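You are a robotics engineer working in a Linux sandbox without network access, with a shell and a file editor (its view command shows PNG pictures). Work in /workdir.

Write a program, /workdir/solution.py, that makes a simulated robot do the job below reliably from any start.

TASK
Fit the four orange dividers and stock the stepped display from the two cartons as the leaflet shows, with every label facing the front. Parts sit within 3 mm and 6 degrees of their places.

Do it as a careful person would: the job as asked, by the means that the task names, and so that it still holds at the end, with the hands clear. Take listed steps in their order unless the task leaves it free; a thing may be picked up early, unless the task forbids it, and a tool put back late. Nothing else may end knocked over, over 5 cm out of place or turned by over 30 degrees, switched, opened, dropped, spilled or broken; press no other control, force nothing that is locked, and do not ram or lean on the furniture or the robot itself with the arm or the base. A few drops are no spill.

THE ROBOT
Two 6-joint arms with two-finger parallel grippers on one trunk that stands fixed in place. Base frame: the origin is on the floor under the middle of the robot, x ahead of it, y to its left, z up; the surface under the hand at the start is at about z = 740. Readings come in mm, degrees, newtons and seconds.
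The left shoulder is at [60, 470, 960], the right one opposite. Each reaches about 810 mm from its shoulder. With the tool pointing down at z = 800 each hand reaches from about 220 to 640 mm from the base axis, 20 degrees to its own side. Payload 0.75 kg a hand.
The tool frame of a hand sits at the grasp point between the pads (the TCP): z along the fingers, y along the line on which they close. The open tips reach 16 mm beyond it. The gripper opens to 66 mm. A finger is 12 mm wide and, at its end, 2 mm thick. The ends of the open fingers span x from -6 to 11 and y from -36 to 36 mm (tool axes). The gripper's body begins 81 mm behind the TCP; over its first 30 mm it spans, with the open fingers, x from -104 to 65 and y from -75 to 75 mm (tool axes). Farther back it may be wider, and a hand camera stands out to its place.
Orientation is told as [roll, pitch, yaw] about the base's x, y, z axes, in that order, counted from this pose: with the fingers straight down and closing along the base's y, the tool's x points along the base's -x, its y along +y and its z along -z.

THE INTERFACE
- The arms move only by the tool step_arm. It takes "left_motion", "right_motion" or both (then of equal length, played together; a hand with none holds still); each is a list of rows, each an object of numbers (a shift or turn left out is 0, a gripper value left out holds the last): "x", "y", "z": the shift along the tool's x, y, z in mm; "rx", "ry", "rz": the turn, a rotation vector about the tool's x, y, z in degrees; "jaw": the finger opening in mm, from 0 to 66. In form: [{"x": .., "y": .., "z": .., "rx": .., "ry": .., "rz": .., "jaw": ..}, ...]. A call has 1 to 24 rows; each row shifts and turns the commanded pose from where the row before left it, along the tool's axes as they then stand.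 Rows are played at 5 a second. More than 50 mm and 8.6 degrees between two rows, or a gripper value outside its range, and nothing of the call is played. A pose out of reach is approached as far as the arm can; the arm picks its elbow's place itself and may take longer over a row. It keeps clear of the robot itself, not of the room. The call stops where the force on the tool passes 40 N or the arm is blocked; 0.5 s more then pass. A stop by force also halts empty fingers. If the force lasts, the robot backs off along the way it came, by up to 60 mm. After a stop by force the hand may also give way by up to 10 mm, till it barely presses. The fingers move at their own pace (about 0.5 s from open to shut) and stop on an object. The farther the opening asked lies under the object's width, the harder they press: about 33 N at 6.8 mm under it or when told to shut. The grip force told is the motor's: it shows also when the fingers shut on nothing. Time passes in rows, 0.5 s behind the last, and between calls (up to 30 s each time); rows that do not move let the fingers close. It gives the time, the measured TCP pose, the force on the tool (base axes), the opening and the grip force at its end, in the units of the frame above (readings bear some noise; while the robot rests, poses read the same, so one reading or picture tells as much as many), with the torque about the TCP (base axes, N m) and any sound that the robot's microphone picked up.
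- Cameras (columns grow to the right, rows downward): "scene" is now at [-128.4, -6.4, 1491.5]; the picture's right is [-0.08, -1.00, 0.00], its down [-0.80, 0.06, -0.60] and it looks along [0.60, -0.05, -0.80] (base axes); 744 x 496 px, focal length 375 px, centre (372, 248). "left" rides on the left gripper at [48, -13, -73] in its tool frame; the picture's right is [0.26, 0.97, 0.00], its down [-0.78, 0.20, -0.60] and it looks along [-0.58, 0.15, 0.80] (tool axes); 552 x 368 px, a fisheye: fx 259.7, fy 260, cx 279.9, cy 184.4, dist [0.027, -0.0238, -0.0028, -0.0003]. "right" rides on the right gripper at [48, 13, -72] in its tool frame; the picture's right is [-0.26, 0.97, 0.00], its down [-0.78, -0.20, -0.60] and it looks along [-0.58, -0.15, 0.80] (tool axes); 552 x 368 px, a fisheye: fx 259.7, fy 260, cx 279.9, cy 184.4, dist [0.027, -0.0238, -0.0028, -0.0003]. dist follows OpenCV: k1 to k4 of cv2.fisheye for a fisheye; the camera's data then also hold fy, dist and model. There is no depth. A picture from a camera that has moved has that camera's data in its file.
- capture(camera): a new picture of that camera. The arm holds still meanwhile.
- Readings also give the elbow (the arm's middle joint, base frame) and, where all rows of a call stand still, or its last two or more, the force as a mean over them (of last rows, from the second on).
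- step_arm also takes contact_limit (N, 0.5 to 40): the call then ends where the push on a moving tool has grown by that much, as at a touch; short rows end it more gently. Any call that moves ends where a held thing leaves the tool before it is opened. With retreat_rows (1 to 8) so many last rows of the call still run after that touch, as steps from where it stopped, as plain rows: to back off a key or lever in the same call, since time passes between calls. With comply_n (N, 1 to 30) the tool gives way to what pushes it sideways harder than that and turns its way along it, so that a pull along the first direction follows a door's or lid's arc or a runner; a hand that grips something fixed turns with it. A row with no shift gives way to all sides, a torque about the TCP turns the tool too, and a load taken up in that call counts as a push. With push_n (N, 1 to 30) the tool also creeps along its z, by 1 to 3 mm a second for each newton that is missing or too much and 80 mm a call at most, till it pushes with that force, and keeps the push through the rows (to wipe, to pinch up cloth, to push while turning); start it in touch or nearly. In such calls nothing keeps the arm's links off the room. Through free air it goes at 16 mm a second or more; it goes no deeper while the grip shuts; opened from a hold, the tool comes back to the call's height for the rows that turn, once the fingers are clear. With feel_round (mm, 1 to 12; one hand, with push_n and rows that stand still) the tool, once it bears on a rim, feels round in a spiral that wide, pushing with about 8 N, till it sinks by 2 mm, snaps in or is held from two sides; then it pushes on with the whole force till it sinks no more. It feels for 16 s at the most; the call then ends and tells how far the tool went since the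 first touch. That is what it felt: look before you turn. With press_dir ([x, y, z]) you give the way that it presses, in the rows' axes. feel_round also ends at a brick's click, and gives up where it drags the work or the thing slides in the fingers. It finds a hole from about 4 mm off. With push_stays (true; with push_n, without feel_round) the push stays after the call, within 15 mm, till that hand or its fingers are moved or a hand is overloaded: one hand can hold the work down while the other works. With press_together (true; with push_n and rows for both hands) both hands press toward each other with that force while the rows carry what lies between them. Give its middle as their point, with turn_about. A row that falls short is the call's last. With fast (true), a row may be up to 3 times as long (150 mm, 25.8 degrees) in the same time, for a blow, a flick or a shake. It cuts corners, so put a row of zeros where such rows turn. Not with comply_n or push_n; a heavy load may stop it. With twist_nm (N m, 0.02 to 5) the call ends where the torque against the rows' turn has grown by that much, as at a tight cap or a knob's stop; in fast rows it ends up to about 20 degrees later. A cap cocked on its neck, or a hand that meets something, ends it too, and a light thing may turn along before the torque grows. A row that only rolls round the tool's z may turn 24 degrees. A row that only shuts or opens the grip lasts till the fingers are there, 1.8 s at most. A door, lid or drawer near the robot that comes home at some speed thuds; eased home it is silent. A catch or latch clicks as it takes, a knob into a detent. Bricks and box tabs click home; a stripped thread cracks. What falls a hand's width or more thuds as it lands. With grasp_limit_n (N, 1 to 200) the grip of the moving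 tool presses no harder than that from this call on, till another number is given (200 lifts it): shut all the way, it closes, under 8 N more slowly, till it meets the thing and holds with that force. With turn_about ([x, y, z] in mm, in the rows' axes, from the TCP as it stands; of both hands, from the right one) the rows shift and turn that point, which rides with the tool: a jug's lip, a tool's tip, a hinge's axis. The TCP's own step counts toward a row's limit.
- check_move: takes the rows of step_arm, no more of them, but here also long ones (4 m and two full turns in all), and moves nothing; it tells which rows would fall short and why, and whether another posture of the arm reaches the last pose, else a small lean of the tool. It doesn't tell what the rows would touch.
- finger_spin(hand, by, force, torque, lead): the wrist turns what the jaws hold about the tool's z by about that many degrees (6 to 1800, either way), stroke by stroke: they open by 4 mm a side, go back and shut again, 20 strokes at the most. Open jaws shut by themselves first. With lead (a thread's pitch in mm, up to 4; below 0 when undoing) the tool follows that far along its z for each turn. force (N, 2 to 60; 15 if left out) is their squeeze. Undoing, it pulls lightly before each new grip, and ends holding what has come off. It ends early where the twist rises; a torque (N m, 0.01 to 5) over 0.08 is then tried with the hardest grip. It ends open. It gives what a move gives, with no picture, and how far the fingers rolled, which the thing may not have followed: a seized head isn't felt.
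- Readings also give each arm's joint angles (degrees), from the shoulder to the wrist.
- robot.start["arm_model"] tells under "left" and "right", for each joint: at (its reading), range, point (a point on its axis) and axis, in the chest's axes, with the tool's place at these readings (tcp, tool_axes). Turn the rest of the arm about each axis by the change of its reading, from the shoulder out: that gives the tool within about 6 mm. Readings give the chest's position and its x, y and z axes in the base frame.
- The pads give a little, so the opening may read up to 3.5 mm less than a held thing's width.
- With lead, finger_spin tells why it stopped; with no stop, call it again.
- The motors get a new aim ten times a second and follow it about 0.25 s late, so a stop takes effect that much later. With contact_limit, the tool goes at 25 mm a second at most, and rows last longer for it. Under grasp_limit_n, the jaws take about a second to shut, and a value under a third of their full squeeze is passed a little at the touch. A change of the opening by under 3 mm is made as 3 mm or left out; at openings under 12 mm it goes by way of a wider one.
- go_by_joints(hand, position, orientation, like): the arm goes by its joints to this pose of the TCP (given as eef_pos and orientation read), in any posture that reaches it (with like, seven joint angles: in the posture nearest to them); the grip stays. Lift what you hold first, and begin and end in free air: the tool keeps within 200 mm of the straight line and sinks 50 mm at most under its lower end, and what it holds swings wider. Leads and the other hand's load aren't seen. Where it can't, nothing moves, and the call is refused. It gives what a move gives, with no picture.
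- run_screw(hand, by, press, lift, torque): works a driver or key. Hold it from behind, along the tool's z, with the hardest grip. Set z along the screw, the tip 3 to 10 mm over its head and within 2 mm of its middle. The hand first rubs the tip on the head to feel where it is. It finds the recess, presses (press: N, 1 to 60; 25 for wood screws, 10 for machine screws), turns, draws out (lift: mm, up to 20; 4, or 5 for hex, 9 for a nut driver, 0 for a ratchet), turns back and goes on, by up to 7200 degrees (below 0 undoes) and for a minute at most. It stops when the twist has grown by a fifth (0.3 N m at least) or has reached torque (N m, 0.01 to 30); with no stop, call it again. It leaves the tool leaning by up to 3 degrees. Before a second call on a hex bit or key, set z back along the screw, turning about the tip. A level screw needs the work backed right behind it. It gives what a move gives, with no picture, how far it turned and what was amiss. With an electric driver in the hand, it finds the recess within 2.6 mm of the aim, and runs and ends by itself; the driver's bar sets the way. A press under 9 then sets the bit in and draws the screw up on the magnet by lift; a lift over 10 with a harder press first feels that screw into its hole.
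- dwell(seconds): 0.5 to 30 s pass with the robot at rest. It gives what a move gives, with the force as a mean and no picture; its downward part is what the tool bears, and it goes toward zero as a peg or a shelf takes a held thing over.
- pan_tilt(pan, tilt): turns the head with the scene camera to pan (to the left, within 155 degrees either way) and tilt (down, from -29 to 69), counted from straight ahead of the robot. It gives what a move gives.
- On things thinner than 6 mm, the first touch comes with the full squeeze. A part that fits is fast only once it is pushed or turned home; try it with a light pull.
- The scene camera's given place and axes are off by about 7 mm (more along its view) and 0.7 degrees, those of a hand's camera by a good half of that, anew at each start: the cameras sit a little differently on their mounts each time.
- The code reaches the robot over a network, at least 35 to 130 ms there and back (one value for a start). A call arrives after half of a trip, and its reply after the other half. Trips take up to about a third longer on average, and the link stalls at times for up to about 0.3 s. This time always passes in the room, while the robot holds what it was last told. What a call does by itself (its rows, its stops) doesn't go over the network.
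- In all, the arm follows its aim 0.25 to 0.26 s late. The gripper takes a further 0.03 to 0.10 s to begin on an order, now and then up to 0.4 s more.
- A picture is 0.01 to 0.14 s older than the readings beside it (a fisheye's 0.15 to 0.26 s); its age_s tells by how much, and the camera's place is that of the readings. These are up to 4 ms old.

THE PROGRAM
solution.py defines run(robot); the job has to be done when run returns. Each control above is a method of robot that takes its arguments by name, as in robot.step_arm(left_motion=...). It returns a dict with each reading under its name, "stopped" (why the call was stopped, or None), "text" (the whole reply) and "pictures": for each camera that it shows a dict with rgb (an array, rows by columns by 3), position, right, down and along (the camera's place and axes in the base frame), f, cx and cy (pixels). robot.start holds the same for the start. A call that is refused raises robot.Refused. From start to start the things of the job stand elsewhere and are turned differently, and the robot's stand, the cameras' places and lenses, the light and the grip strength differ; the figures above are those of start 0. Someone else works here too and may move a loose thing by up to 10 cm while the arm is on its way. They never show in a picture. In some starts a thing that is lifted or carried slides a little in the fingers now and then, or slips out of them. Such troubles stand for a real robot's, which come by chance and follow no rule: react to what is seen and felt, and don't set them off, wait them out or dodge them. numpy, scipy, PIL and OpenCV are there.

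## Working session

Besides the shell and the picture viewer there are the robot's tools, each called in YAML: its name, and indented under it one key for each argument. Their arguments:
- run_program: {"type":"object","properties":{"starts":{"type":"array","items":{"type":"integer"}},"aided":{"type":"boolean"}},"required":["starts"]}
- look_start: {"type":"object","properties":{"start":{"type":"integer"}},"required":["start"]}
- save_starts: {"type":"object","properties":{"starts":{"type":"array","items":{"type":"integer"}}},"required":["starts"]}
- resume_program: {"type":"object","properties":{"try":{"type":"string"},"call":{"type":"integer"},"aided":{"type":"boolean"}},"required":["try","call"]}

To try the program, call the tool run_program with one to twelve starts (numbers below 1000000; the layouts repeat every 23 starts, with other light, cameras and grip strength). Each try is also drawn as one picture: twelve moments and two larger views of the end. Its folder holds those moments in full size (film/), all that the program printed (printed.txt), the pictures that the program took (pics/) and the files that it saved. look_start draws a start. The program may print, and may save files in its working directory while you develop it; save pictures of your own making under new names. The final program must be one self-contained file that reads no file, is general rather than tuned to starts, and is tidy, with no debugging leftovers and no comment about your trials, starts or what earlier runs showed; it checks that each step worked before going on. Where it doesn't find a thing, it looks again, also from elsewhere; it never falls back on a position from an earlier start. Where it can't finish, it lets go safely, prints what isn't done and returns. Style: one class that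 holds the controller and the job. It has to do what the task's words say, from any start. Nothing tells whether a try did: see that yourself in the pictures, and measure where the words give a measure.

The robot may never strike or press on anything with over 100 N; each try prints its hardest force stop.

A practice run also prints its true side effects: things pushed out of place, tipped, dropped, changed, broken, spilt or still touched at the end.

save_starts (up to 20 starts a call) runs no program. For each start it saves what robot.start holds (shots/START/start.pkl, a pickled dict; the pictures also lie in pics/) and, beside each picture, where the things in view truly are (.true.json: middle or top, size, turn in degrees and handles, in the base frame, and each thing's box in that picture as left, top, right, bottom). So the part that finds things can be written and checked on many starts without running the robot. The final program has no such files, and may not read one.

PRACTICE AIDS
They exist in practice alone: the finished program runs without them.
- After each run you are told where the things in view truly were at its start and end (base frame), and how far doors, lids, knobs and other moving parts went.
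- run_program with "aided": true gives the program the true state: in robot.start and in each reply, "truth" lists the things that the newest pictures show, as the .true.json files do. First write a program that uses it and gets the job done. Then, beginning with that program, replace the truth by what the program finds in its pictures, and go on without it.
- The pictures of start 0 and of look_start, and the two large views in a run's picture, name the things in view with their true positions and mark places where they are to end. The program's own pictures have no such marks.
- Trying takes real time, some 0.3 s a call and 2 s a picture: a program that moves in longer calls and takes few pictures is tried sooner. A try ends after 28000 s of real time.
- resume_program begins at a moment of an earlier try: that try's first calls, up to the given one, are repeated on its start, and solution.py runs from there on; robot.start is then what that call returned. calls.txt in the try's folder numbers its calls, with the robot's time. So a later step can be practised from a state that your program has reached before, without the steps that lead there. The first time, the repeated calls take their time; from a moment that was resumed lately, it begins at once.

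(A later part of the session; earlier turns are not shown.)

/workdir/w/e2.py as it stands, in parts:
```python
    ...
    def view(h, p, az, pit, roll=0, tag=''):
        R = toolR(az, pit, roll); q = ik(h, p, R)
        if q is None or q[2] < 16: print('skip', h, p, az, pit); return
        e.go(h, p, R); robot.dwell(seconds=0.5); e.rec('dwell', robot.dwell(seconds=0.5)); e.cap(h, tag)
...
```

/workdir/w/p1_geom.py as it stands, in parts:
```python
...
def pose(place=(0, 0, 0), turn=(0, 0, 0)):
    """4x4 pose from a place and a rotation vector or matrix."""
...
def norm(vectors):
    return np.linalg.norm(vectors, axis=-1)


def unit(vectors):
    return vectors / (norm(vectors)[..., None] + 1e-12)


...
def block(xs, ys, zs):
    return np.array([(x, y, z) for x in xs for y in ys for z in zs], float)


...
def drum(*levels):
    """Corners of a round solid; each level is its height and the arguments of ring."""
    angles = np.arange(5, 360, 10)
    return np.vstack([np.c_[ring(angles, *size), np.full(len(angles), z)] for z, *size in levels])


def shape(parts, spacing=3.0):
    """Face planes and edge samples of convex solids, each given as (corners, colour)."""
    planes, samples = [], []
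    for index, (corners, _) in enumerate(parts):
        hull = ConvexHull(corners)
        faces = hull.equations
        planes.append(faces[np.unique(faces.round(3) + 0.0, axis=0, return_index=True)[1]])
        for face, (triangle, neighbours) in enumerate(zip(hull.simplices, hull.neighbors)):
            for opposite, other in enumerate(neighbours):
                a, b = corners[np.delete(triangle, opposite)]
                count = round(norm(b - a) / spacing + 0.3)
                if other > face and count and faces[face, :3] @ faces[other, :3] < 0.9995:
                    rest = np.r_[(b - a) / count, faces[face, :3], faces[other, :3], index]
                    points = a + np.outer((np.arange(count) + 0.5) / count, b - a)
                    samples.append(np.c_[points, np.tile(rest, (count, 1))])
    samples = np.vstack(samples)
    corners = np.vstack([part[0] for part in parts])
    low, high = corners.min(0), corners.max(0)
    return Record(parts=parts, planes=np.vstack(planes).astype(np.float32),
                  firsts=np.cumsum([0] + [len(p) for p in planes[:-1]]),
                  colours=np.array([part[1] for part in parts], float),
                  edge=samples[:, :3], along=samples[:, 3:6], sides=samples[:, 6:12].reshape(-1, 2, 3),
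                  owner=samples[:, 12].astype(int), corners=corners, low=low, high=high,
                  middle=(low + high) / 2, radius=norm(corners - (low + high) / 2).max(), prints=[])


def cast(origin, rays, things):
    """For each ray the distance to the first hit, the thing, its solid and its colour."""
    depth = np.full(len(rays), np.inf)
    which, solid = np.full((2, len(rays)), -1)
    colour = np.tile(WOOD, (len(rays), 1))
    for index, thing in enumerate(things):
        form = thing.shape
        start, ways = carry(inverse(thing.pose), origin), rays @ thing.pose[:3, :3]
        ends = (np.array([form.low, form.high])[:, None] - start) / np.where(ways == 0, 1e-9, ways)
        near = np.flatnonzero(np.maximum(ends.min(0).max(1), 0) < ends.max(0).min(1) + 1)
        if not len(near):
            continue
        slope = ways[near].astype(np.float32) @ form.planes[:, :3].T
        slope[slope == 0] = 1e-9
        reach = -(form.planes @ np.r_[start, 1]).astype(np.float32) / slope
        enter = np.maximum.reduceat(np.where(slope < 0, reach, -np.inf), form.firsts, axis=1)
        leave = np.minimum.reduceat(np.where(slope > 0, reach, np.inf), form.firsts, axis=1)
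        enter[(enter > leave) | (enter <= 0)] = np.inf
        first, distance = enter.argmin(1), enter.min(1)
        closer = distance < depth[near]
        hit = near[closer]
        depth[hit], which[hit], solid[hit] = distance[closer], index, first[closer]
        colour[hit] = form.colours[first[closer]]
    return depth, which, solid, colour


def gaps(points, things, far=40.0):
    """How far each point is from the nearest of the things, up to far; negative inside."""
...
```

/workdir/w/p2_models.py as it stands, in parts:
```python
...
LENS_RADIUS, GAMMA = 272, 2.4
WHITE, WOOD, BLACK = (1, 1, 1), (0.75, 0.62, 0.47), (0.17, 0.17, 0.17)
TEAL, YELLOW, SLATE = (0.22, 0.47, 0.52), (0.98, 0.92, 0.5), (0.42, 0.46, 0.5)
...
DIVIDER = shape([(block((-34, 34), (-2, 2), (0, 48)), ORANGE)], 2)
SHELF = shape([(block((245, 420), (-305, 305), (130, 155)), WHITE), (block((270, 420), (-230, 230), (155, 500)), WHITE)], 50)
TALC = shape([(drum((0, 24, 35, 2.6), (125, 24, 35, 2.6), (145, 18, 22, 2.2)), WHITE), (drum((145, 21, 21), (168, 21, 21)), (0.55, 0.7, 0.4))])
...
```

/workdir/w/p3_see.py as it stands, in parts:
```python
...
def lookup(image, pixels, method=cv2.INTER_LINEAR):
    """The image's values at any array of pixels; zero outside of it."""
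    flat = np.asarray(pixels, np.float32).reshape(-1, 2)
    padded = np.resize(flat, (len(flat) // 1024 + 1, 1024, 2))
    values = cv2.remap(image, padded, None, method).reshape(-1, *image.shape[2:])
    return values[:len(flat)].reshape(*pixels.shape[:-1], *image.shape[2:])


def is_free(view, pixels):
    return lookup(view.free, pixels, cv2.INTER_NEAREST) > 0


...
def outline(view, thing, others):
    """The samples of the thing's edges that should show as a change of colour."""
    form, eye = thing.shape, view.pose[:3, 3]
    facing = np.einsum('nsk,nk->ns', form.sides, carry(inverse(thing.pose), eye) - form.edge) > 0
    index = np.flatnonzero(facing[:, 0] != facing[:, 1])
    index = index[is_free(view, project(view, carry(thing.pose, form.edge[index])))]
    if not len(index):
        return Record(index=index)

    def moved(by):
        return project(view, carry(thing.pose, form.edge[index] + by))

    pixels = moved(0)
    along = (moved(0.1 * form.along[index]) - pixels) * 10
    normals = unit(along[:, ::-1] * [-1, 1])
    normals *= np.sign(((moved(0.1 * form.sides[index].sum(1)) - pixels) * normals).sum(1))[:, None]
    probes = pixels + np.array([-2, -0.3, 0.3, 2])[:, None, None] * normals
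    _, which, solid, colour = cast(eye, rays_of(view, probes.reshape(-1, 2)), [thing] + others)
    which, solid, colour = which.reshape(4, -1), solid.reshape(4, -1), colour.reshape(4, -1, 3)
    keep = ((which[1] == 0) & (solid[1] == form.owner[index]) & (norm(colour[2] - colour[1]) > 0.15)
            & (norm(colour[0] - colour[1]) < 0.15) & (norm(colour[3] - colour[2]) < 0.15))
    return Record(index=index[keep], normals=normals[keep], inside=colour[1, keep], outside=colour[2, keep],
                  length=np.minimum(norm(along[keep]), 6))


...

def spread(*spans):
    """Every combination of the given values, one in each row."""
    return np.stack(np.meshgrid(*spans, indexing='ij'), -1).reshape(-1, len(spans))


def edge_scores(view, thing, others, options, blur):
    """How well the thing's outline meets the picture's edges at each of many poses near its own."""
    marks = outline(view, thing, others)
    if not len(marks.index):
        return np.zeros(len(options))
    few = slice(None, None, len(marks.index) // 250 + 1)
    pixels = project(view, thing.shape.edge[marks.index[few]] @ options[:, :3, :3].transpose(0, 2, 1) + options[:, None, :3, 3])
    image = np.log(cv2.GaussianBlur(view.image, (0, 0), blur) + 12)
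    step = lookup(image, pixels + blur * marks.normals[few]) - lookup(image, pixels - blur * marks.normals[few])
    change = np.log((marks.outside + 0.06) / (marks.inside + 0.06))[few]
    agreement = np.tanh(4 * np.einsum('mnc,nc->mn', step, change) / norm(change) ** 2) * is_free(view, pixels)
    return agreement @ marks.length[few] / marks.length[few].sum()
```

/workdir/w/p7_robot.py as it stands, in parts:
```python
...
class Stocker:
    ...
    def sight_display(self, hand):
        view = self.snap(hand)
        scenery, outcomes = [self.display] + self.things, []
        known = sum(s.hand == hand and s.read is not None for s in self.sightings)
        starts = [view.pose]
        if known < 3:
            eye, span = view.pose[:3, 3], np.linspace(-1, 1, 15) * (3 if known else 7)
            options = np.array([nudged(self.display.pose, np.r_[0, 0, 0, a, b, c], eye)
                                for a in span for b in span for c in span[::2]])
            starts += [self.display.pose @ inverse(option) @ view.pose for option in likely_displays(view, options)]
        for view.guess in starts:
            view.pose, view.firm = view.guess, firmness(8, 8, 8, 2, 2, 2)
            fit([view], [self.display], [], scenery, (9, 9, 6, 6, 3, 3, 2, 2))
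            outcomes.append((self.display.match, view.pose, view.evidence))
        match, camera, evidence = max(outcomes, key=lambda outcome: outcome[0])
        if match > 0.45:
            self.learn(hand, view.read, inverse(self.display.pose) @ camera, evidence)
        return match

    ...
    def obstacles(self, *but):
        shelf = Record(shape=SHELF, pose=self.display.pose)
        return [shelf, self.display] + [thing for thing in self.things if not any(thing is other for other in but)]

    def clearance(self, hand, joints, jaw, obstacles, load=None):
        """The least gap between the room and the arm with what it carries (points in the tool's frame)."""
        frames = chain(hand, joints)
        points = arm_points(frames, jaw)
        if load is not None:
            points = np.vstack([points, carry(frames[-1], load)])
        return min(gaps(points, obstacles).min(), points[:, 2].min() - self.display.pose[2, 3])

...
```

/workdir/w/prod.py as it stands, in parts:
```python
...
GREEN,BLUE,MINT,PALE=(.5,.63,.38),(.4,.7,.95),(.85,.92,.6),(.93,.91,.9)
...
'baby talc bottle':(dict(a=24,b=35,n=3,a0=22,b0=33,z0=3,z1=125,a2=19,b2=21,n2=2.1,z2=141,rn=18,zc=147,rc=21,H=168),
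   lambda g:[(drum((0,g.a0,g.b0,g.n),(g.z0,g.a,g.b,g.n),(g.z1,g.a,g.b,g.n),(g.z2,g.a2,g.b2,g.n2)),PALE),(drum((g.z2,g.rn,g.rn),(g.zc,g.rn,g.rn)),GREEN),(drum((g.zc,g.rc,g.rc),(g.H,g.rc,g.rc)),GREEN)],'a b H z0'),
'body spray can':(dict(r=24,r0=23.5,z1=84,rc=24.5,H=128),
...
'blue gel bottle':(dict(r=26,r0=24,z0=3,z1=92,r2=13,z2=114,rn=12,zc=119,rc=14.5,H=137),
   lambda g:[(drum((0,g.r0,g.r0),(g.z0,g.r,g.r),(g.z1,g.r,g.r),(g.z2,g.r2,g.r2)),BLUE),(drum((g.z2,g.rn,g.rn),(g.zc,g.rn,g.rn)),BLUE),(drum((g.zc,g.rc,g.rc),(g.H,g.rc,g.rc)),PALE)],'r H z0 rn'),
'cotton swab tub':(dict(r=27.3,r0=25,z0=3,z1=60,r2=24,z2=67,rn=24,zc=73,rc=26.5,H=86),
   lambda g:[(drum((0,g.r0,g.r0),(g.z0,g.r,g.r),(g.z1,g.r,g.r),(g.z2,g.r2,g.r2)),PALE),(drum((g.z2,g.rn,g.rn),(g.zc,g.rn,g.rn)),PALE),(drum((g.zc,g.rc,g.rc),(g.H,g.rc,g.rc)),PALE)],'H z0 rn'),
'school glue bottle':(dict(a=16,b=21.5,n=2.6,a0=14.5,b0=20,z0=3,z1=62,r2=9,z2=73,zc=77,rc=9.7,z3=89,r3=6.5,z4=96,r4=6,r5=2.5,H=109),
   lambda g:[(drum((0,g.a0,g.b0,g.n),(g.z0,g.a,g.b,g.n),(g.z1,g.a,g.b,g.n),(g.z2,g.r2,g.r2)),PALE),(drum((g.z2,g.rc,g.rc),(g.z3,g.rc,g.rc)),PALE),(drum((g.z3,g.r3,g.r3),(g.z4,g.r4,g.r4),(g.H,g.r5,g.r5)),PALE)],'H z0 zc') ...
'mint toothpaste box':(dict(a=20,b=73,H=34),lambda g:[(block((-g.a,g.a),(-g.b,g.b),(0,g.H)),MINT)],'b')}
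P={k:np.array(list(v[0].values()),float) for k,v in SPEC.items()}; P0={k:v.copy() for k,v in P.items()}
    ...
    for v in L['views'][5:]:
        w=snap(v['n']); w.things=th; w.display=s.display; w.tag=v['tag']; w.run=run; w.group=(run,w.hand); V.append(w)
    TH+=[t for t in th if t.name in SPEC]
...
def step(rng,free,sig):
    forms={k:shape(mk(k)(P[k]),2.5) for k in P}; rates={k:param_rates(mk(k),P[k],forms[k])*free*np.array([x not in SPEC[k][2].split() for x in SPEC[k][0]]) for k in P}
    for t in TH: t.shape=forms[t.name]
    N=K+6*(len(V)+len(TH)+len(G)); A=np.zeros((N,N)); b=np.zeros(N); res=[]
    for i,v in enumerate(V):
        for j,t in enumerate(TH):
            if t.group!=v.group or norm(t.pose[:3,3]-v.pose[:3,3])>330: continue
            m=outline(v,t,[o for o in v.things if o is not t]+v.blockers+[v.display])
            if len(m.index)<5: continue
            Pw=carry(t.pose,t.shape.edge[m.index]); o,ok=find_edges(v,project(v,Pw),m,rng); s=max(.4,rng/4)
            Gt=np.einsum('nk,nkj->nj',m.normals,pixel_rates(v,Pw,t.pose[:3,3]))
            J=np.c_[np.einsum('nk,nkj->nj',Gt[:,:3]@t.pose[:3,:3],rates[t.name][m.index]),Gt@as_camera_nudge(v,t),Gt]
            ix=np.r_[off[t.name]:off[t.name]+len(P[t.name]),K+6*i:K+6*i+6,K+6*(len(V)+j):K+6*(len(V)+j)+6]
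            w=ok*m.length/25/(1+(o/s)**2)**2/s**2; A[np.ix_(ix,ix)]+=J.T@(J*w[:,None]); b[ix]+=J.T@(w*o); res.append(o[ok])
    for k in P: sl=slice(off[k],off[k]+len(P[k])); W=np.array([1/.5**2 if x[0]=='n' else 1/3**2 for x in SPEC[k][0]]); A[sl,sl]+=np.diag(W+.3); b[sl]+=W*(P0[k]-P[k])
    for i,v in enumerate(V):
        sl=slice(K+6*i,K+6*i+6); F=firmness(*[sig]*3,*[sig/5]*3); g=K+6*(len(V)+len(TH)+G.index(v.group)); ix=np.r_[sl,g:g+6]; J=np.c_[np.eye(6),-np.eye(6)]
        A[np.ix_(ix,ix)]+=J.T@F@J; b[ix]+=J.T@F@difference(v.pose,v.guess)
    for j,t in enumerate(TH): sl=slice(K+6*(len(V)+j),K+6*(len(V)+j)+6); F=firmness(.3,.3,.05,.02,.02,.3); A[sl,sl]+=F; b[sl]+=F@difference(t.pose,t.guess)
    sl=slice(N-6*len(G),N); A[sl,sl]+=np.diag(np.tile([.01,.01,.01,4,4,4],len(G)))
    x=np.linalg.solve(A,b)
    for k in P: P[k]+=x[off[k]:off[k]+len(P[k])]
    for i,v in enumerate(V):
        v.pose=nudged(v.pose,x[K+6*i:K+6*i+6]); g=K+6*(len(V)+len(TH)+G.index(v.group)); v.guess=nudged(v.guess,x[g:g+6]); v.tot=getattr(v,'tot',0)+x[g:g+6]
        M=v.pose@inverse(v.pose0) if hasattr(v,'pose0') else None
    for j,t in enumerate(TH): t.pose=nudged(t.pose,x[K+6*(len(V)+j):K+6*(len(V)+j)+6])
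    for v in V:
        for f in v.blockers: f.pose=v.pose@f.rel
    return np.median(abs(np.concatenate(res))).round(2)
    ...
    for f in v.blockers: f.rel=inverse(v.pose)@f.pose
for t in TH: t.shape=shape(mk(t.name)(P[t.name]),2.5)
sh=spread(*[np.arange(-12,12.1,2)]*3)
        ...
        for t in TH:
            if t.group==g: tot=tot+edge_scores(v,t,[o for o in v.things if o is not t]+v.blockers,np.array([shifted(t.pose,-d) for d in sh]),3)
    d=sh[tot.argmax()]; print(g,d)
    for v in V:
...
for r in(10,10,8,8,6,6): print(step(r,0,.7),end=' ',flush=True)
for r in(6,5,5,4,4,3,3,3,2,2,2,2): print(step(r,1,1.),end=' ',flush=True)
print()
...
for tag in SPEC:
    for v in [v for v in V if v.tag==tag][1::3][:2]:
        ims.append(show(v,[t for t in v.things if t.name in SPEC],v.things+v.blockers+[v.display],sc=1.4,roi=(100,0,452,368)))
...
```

View /workdir/w/a.png

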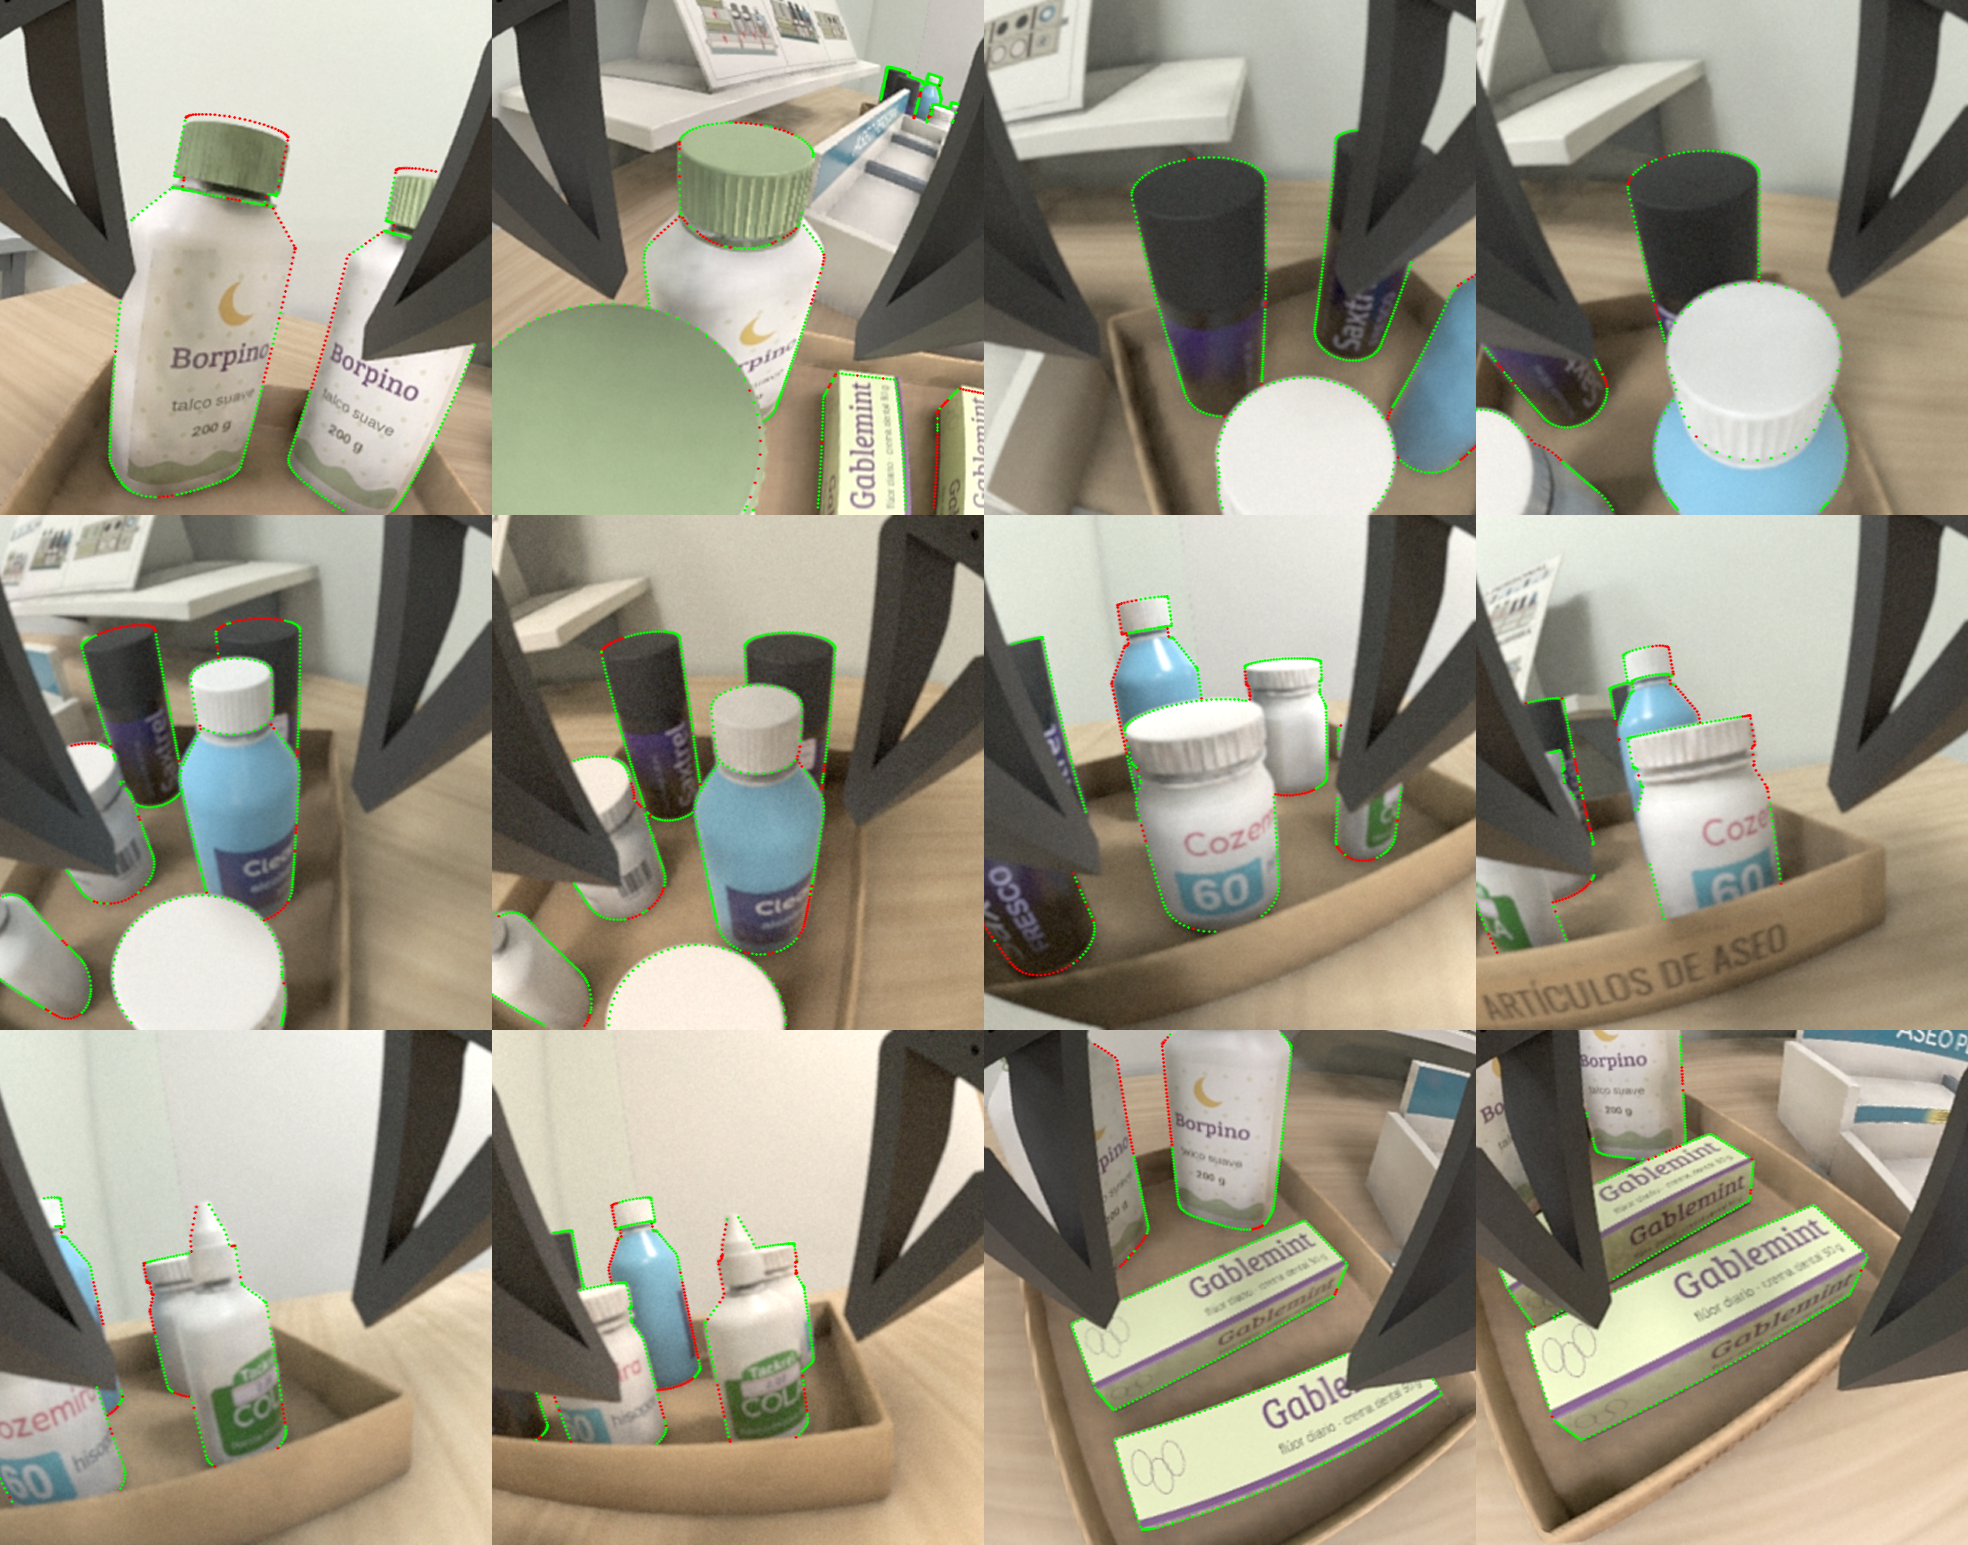

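```bash
cd /workdir/w; export OMP_NUM_THREADS=1 OPENBLAS_NUM_THREADS=1; python3 - <<'E'
s=open('p3_see.py').read()
a=s.index("    keep = ((which[1] == 0)"); b=s.index("def spread")
s=s[:a]+'''    distinct = (norm(colour[2] - colour[1]) > 0.15) | (form.shaded & (which[2] != 0))
    keep = ((which[1] == 0) & (solid[1] == form.owner[index]) & distinct
            & (norm(colour[0] - colour[1]) < 0.15) & (norm(colour[3] - colour[2]) < 0.15))
    return Record(index=index[keep], normals=normals[keep], inside=colour[1, keep], outside=colour[2, keep],
                  length=np.minimum(norm(along[keep]), 6), shaded=form.shaded)


def find_edges(view, pixels, marks, reach):
    """Looks along the marks' normals for their change of colour: offsets in pixels, and which were found."""
    steps = np.arange(-reach - 1.5, reach + 1.6, 0.5)
    sideways = np.array([-1.2, 0, 1.2])[:, None, None, None] * (marks.normals[:, ::-1] * [-1, 1])[:, None]
    probes = pixels[:, None] + steps[:, None] * marks.normals[:, None] + sideways
    profile = lookup(view.light, probes, cv2.INTER_CUBIC).mean(0)
    rise = (profile[:, 4:] + 2 * profile[:, 3:-1] - 2 * profile[:, 1:-3] - profile[:, :-4]) / 4
    change = marks.outside ** GAMMA - marks.inside ** GAMMA
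    expected = norm(change) / norm(marks.outside ** GAMMA + marks.inside ** GAMMA)
    slope = np.einsum('nsc,nc->ns', rise, unit(change))
    if marks.shaded:
        trust = np.minimum(expected, 0.6)[:, None]
        slope, expected = trust * slope + (1 - trust) * norm(rise), expected / 2
    steps, light = steps[3:-3], norm(profile[:, 3:-3]) + 0.01
    peaks = (slope[:, 1:-1] >= slope[:, :-2]) & (slope[:, 1:-1] >= slope[:, 2:])
    best = (peaks * slope[:, 1:-1] / light ** 0.6 * np.exp(-0.5 * (steps / reach) ** 2)).argmax(1)
    rows = np.arange(len(best))
    before, peak, after = (slope[rows, best + k] for k in range(3))
    offsets = steps[best] + np.clip(0.25 * (before - after) / (before - 2 * peak + after - 1e-12), -0.5, 0.5)
    return offsets, peaks[rows, best] & (peak / light[rows, best] > np.maximum(0.045, 0.13 * expected))


'''+s[b:]
s=s.replace("""    agreement = np.tanh(4 * np.einsum('mnc,nc->mn', step, change) / norm(change) ** 2) * is_free(view, pixels)
""","""    agreement = np.tanh(4 * np.einsum('mnc,nc->mn', step, change) / (norm(change) ** 2 + 0.3)) * is_free(view, pixels)
""")
open('p3_see.py','w').write(s)
s=open('p1_geom.py').read()
s=s.replace('''def shape(parts, spacing=3.0):
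    """Face planes and edge samples of convex solids, each given as (corners, colour)."""''','''def shape(parts, spacing=3.0, shaded=False):
    """Face planes and edge samples of convex solids, each given as (corners, colour).

    The outline of a shaded shape may look lighter or darker than what is behind it.
    """''').replace("prints=[])","shaded=shaded)").replace("np.tile(WOOD, (len(rays), 1))","np.tile(WALL, (len(rays), 1))")
open('p1_geom.py','w').write(s)
s=open('p2_models.py').read()
s=s.replace("WHITE, WOOD, BLACK = (1, 1, 1), (0.75, 0.62, 0.47), (0.17, 0.17, 0.17)","WHITE, WALL, WOOD, BLACK = (1, 1, 1), (0.82, 0.82, 0.78), (0.75, 0.62, 0.47), (0.17, 0.17, 0.17)")
s=s.replace("SHELF = shape([(block((245, 420), (-305, 305), (130, 155)), WHITE), (block((270, 420), (-230, 230), (155, 500)), WHITE)], 50)",
"""FURNITURE = shape([(block((-320, 430), (-750, 750), (-30, 0)), WOOD), (block((245, 420), (-305, 305), (130, 155)), WHITE),
                   (block((270, 420), (-230, 230), (155, 500)), WHITE)], 100)""")
open('p2_models.py','w').write(s)
s=open('p7_robot.py').read()
s=s.replace("shape=SHELF","shape=FURNITURE").replace("return min(gaps(points, obstacles).min(), points[:, 2].min() - self.display.pose[2, 3])","return gaps(points, obstacles).min()").replace("scenery, outcomes = [self.display] + self.things, []","scenery, outcomes = self.obstacles(), []")
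open('p7_robot.py','w').write(s)
s=open('prod.py').read()
s=s.replace("(P[k]),2.5)","(P[k]),2.5,True)").replace("(P[t.name]),2.5)","(P[t.name]),2.5,True)").replace("v.blockers+[v.display]","v.blockers+v.room").replace("w.display=s.display;","w.room=s.obstacles();").replace("+v.blockers,np.array","+v.blockers+v.room,np.array")
s=s.replace("'a b H z0'","'z0'").replace("'H z1'","'z1'").replace("'r H z0 rn'","'z0 rn'").replace("'H z0 rn'","'z0 rn'").replace("'H z0 zc'","'z0 zc'").replace("MINT)],'b')","MINT)],'')")
s=s.replace("dict(a=20,b=73,H=34)","dict(a=20,b=73,H=34,zb=0)").replace("(0,g.H)),MINT","(g.zb,g.H)),MINT")
s=s.replace("for r in(6,5,5,4,4,3,3,3,2,2,2,2)","for r in(8,8,6,6,5,5,4,4,3,3,3,2,2,2,2)").replace("[1::3][:2]","[0::4][:2]")
open('prod.py','w').write(s)
E
time python3 prod.py
```

```text
('009_start14', 'left') [-8.  8. -4.]
('009_start14', 'right') [ 4. 10. -2.]
('009_start5', 'left') [ 0. -6.  0.]
('009_start5', 'right') [-8. -6.  0.]
1.63 1.15 0.93 0.86 0.78 0.74 0.76 0.52 0.43 0.38 0.35 0.33 0.31 0.3 0.29 0.27 0.27 0.25 0.24 0.24 0.23 
baby talc bottle {'a': 23.9, 'b': 35.1, 'n': 3.1, 'a0': 19.3, 'b0': 33.6, 'z0': 3.0, 'z1': 122.8, 'a2': 15.5, 'b2': 23.1, 'n2': 2.6, 'z2': 137.6, 'rn': 19.1, 'zc': 143.5, 'rc': 22.2, 'H': 164.2}
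body spray can {'r': 24.5, 'r0': 23.8, 'z1': 84.0, 'rc': 24.4, 'H': 126.3}
blue gel bottle {'r': 25.9, 'r0': 24.8, 'z0': 3.0, 'z1': 90.4, 'r2': 12.5, 'z2': 113.9, 'rn': 12.0, 'zc': 117.8, 'rc': 14.9, 'H': 134.6}
cotton swab tub {'r': 27.7, 'r0': 21.8, 'z0': 3.0, 'z1': 53.1, 'r2': 22.0, 'z2': 66.7, 'rn': 24.0, 'zc': 72.3, 'rc': 25.5, 'H': 84.0}
school glue bottle {'a': 16.2, 'b': 21.6, 'n': 2.0, 'a0': 14.6, 'b0': 19.3, 'z0': 3.0, 'z1': 62.2, 'r2': 9.2, 'z2': 73.5, 'zc': 77.0, 'rc': 9.7, 'z3': 89.4, 'r3': 7.7, 'z4': 95.0, 'r4': 6.6, 'r5': 1.7, 'H': 108.7}
mint toothpaste box {'a': 19.8, 'b': 72.7, 'H': 31.5, 'zb': 1.8}
('009_start14', 'left') [ 1.18 -1.13 -0.88  0.09  0.18  0.27] [0.49 0.44 0.7  0.06 0.08 0.06]
('009_start14', 'right') [-0.12 -0.17 -0.56  0.12  0.24  0.32] [0.98 0.8  0.39 0.05 0.06 0.11]
('009_start5', 'left') [ 0.97 -0.27 -0.63 -0.04  0.11 -0.33] [0.84 0.52 0.28 0.07 0.07 0.06]
('009_start5', 'right') [-0.01  0.41 -0.38 -0.    0.15 -0.2 ] [0.78 0.72 0.34 0.06 0.04 0.08]
real	0m43.825s
user	0m43.083s
sys	0m1.148s
```

View /workdir/w/a.png

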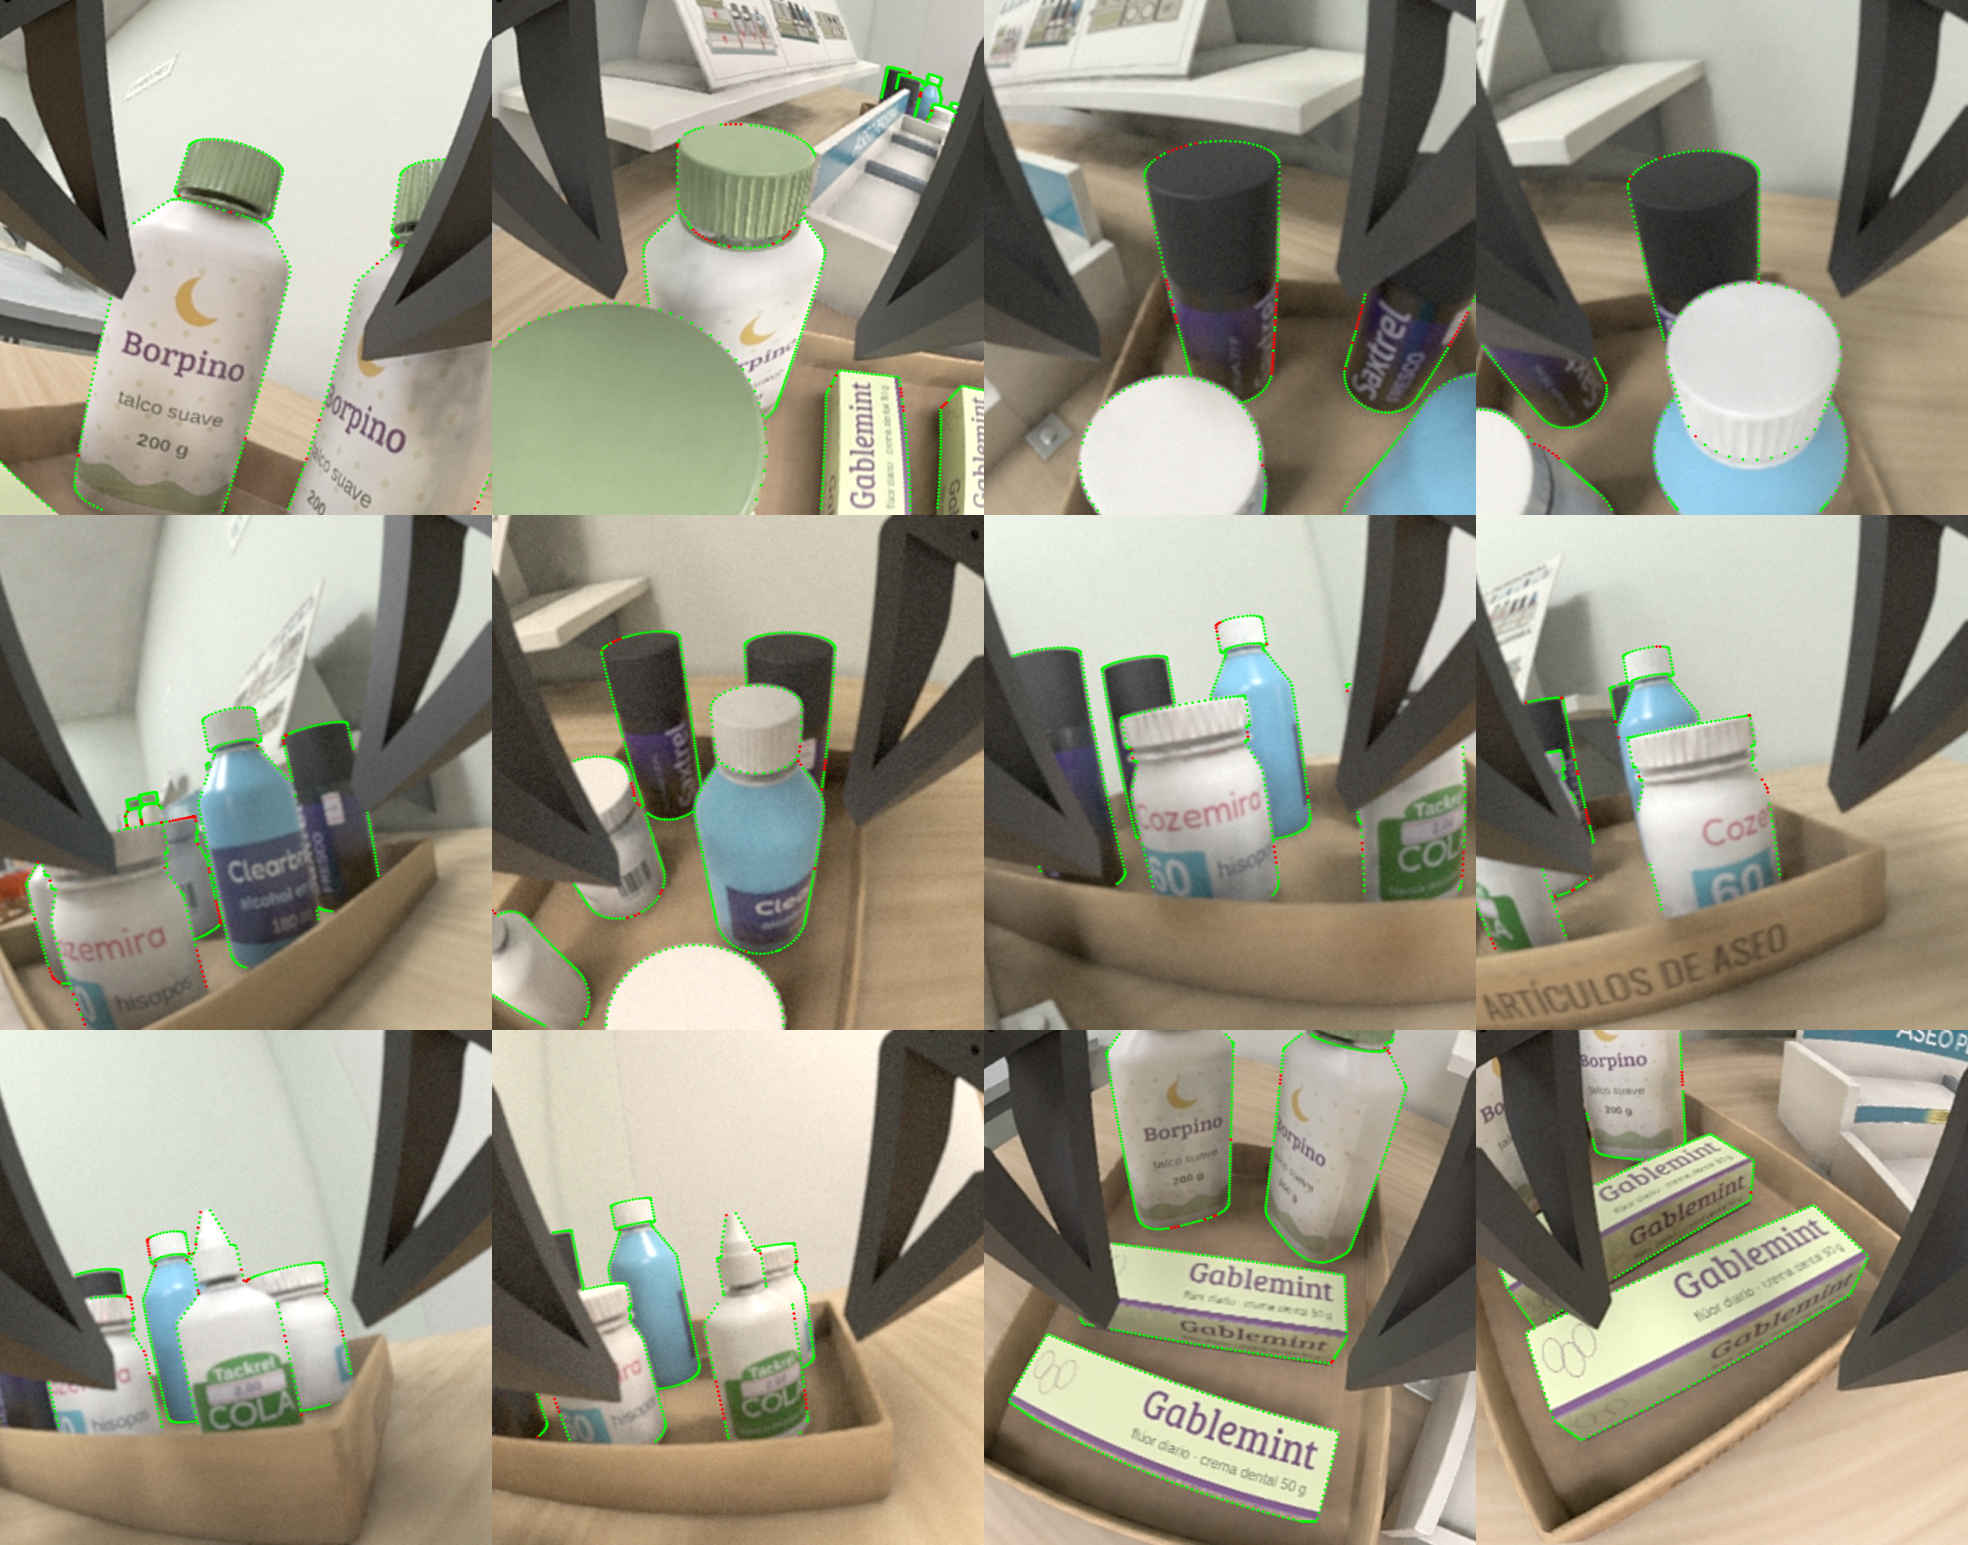

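```bash
cd /workdir/w; export OMP_NUM_THREADS=1 OPENBLAS_NUM_THREADS=1; python3 - <<'E'
s=open('prod.py').read()
a=s.index("SPEC={"); b=s.index("P={k:")
s=s[:a]+'''SPEC={
'baby talc bottle':(dict(a=23.9,b=35.1,n=3.1,a0=20,b0=32,zb=1,z0=6,z1=125.3,a2=16,b2=22,n2=2.5,z2=140,rn=19,zc=146,rc=22.2,H=167),
   lambda g:[(drum((g.zb,g.a0,g.b0,g.n),(g.z0,g.a,g.b,g.n),(g.z1,g.a,g.b,g.n),(g.z2,g.a2,g.b2,g.n2)),PALE),(drum((g.z2,g.rn,g.rn),(g.zc,g.rn,g.rn)),GREEN),(drum((g.zc,g.rc,g.rc),(g.H,g.rc,g.rc)),GREEN)],'z0'),
'body spray can':(dict(r=24.4,zb=1,H=127.7),
   lambda g:[(drum((g.zb,g.r,g.r),(g.H,g.r,g.r)),BLACK)],'H'),
'blue gel bottle':(dict(r=26,r0=23,zb=1,z0=6,z1=92.2,r2=12.5,z2=115.7,rn=12,zc=119.6,rc=14.9,H=136.5),
   lambda g:[(drum((g.zb,g.r0,g.r0),(g.z0,g.r,g.r),(g.z1,g.r,g.r),(g.z2,g.r2,g.r2)),BLUE),(drum((g.z2,g.rn,g.rn),(g.zc,g.rn,g.rn)),PALE),(drum((g.zc,g.rc,g.rc),(g.H,g.rc,g.rc)),PALE)],'z0 rn'),
'cotton swab tub':(dict(r=27.6,r0=24,zb=1,z0=6,z1=55,r2=22,z2=68.5,rn=23,zc=74,rc=25.5,H=85.8),
   lambda g:[(drum((g.zb,g.r0,g.r0),(g.z0,g.r,g.r),(g.z1,g.r,g.r),(g.z2,g.r2,g.r2)),PALE),(drum((g.z2,g.rn,g.rn),(g.zc,g.rn,g.rn)),PALE),(drum((g.zc,g.rc,g.rc),(g.H,g.rc,g.rc)),PALE)],'z0 rn'),
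'school glue bottle':(dict(a=16.1,b=21.6,n=2.,a0=14.5,b0=19.3,zb=1,z0=5,z1=64,r2=9.2,z2=75,rc=9.7,z3=91,r3=7.5,z4=97,r4=6,r5=2.5,H=109),
   lambda g:[(drum((g.zb,g.a0,g.b0,g.n),(g.z0,g.a,g.b,g.n),(g.z1,g.a,g.b,g.n),(g.z2,g.r2,g.r2)),PALE),(drum((g.z2,g.rc,g.rc),(g.z3,g.rc,g.rc)),PALE),(drum((g.z3,g.r3,g.r3),(g.z4,g.r4,g.r4),(g.H,g.r5,g.r5)),PALE)],'z0'),
'mint toothpaste box':(dict(a=20,b=73,H=34,zb=4),lambda g:[(block((-g.a,g.a),(-g.b,g.b),(g.zb,g.H)),MINT)],'H')}
'''+s[b:]
s=s.replace("d=sh[tot.argmax()];","d=sh[tot.argmax()]*1.;")
open('prod.py','w').write(s)
E
time python3 prod.py
```

```text
('009_start14', 'left') [-8.  8. -4.]
('009_start14', 'right') [ 4. 10. -2.]
('009_start5', 'left') [ 0. -6.  0.]
('009_start5', 'right') [-8. -6. -2.]
1.69 0.92 0.65 0.54 0.49 0.45 0.45 0.41 0.39 0.36 0.34 0.32 0.31 0.3 0.28 0.27 0.26 0.25 0.24 0.23 0.23 
baby talc bottle {'a': 23.9, 'b': 35.0, 'n': 3.1, 'a0': 19.9, 'b0': 34.1, 'zb': 3.0, 'z0': 6.0, 'z1': 125.3, 'a2': 15.1, 'b2': 22.9, 'n2': 2.8, 'z2': 140.2, 'rn': 21.6, 'zc': 146.3, 'rc': 22.1, 'H': 166.6}
body spray can {'r': 24.4, 'zb': 2.0, 'H': 127.7}
blue gel bottle {'r': 25.9, 'r0': 25.8, 'zb': 3.3, 'z0': 6.0, 'z1': 91.7, 'r2': 10.8, 'z2': 119.0, 'rn': 12.0, 'zc': 119.3, 'rc': 14.9, 'H': 136.1}
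cotton swab tub {'r': 27.8, 'r0': 25.9, 'zb': 3.3, 'z0': 6.0, 'z1': 54.2, 'r2': 22.1, 'z2': 68.2, 'rn': 23.0, 'zc': 73.9, 'rc': 25.5, 'H': 85.5}
school glue bottle {'a': 16.3, 'b': 21.6, 'n': 2.0, 'a0': 15.0, 'b0': 19.2, 'zb': 2.2, 'z0': 5.0, 'z1': 64.0, 'r2': 8.9, 'z2': 75.2, 'rc': 9.7, 'z3': 91.1, 'r3': 7.9, 'z4': 96.5, 'r4': 6.5, 'r5': 2.3, 'H': 108.9}
mint toothpaste box {'a': 19.8, 'b': 72.7, 'H': 34.0, 'zb': 4.3}
('009_start14', 'left') [ 1.19 -1.13  1.57  0.09  0.16  0.27] [0.49 0.46 0.69 0.06 0.08 0.06]
('009_start14', 'right') [-0.02 -0.29  1.08  0.16  0.32  0.34] [0.98 0.84 0.42 0.05 0.07 0.09]
('009_start5', 'left') [ 0.99 -0.29  1.83 -0.04  0.1  -0.32] [0.84 0.52 0.26 0.07 0.07 0.05]
('009_start5', 'right') [ 0.08  0.4   3.24  0.01  0.24 -0.19] [0.77 0.74 0.31 0.06 0.04 0.08]
real	0m43.159s
user	0m42.540s
sys	0m1.067s
```

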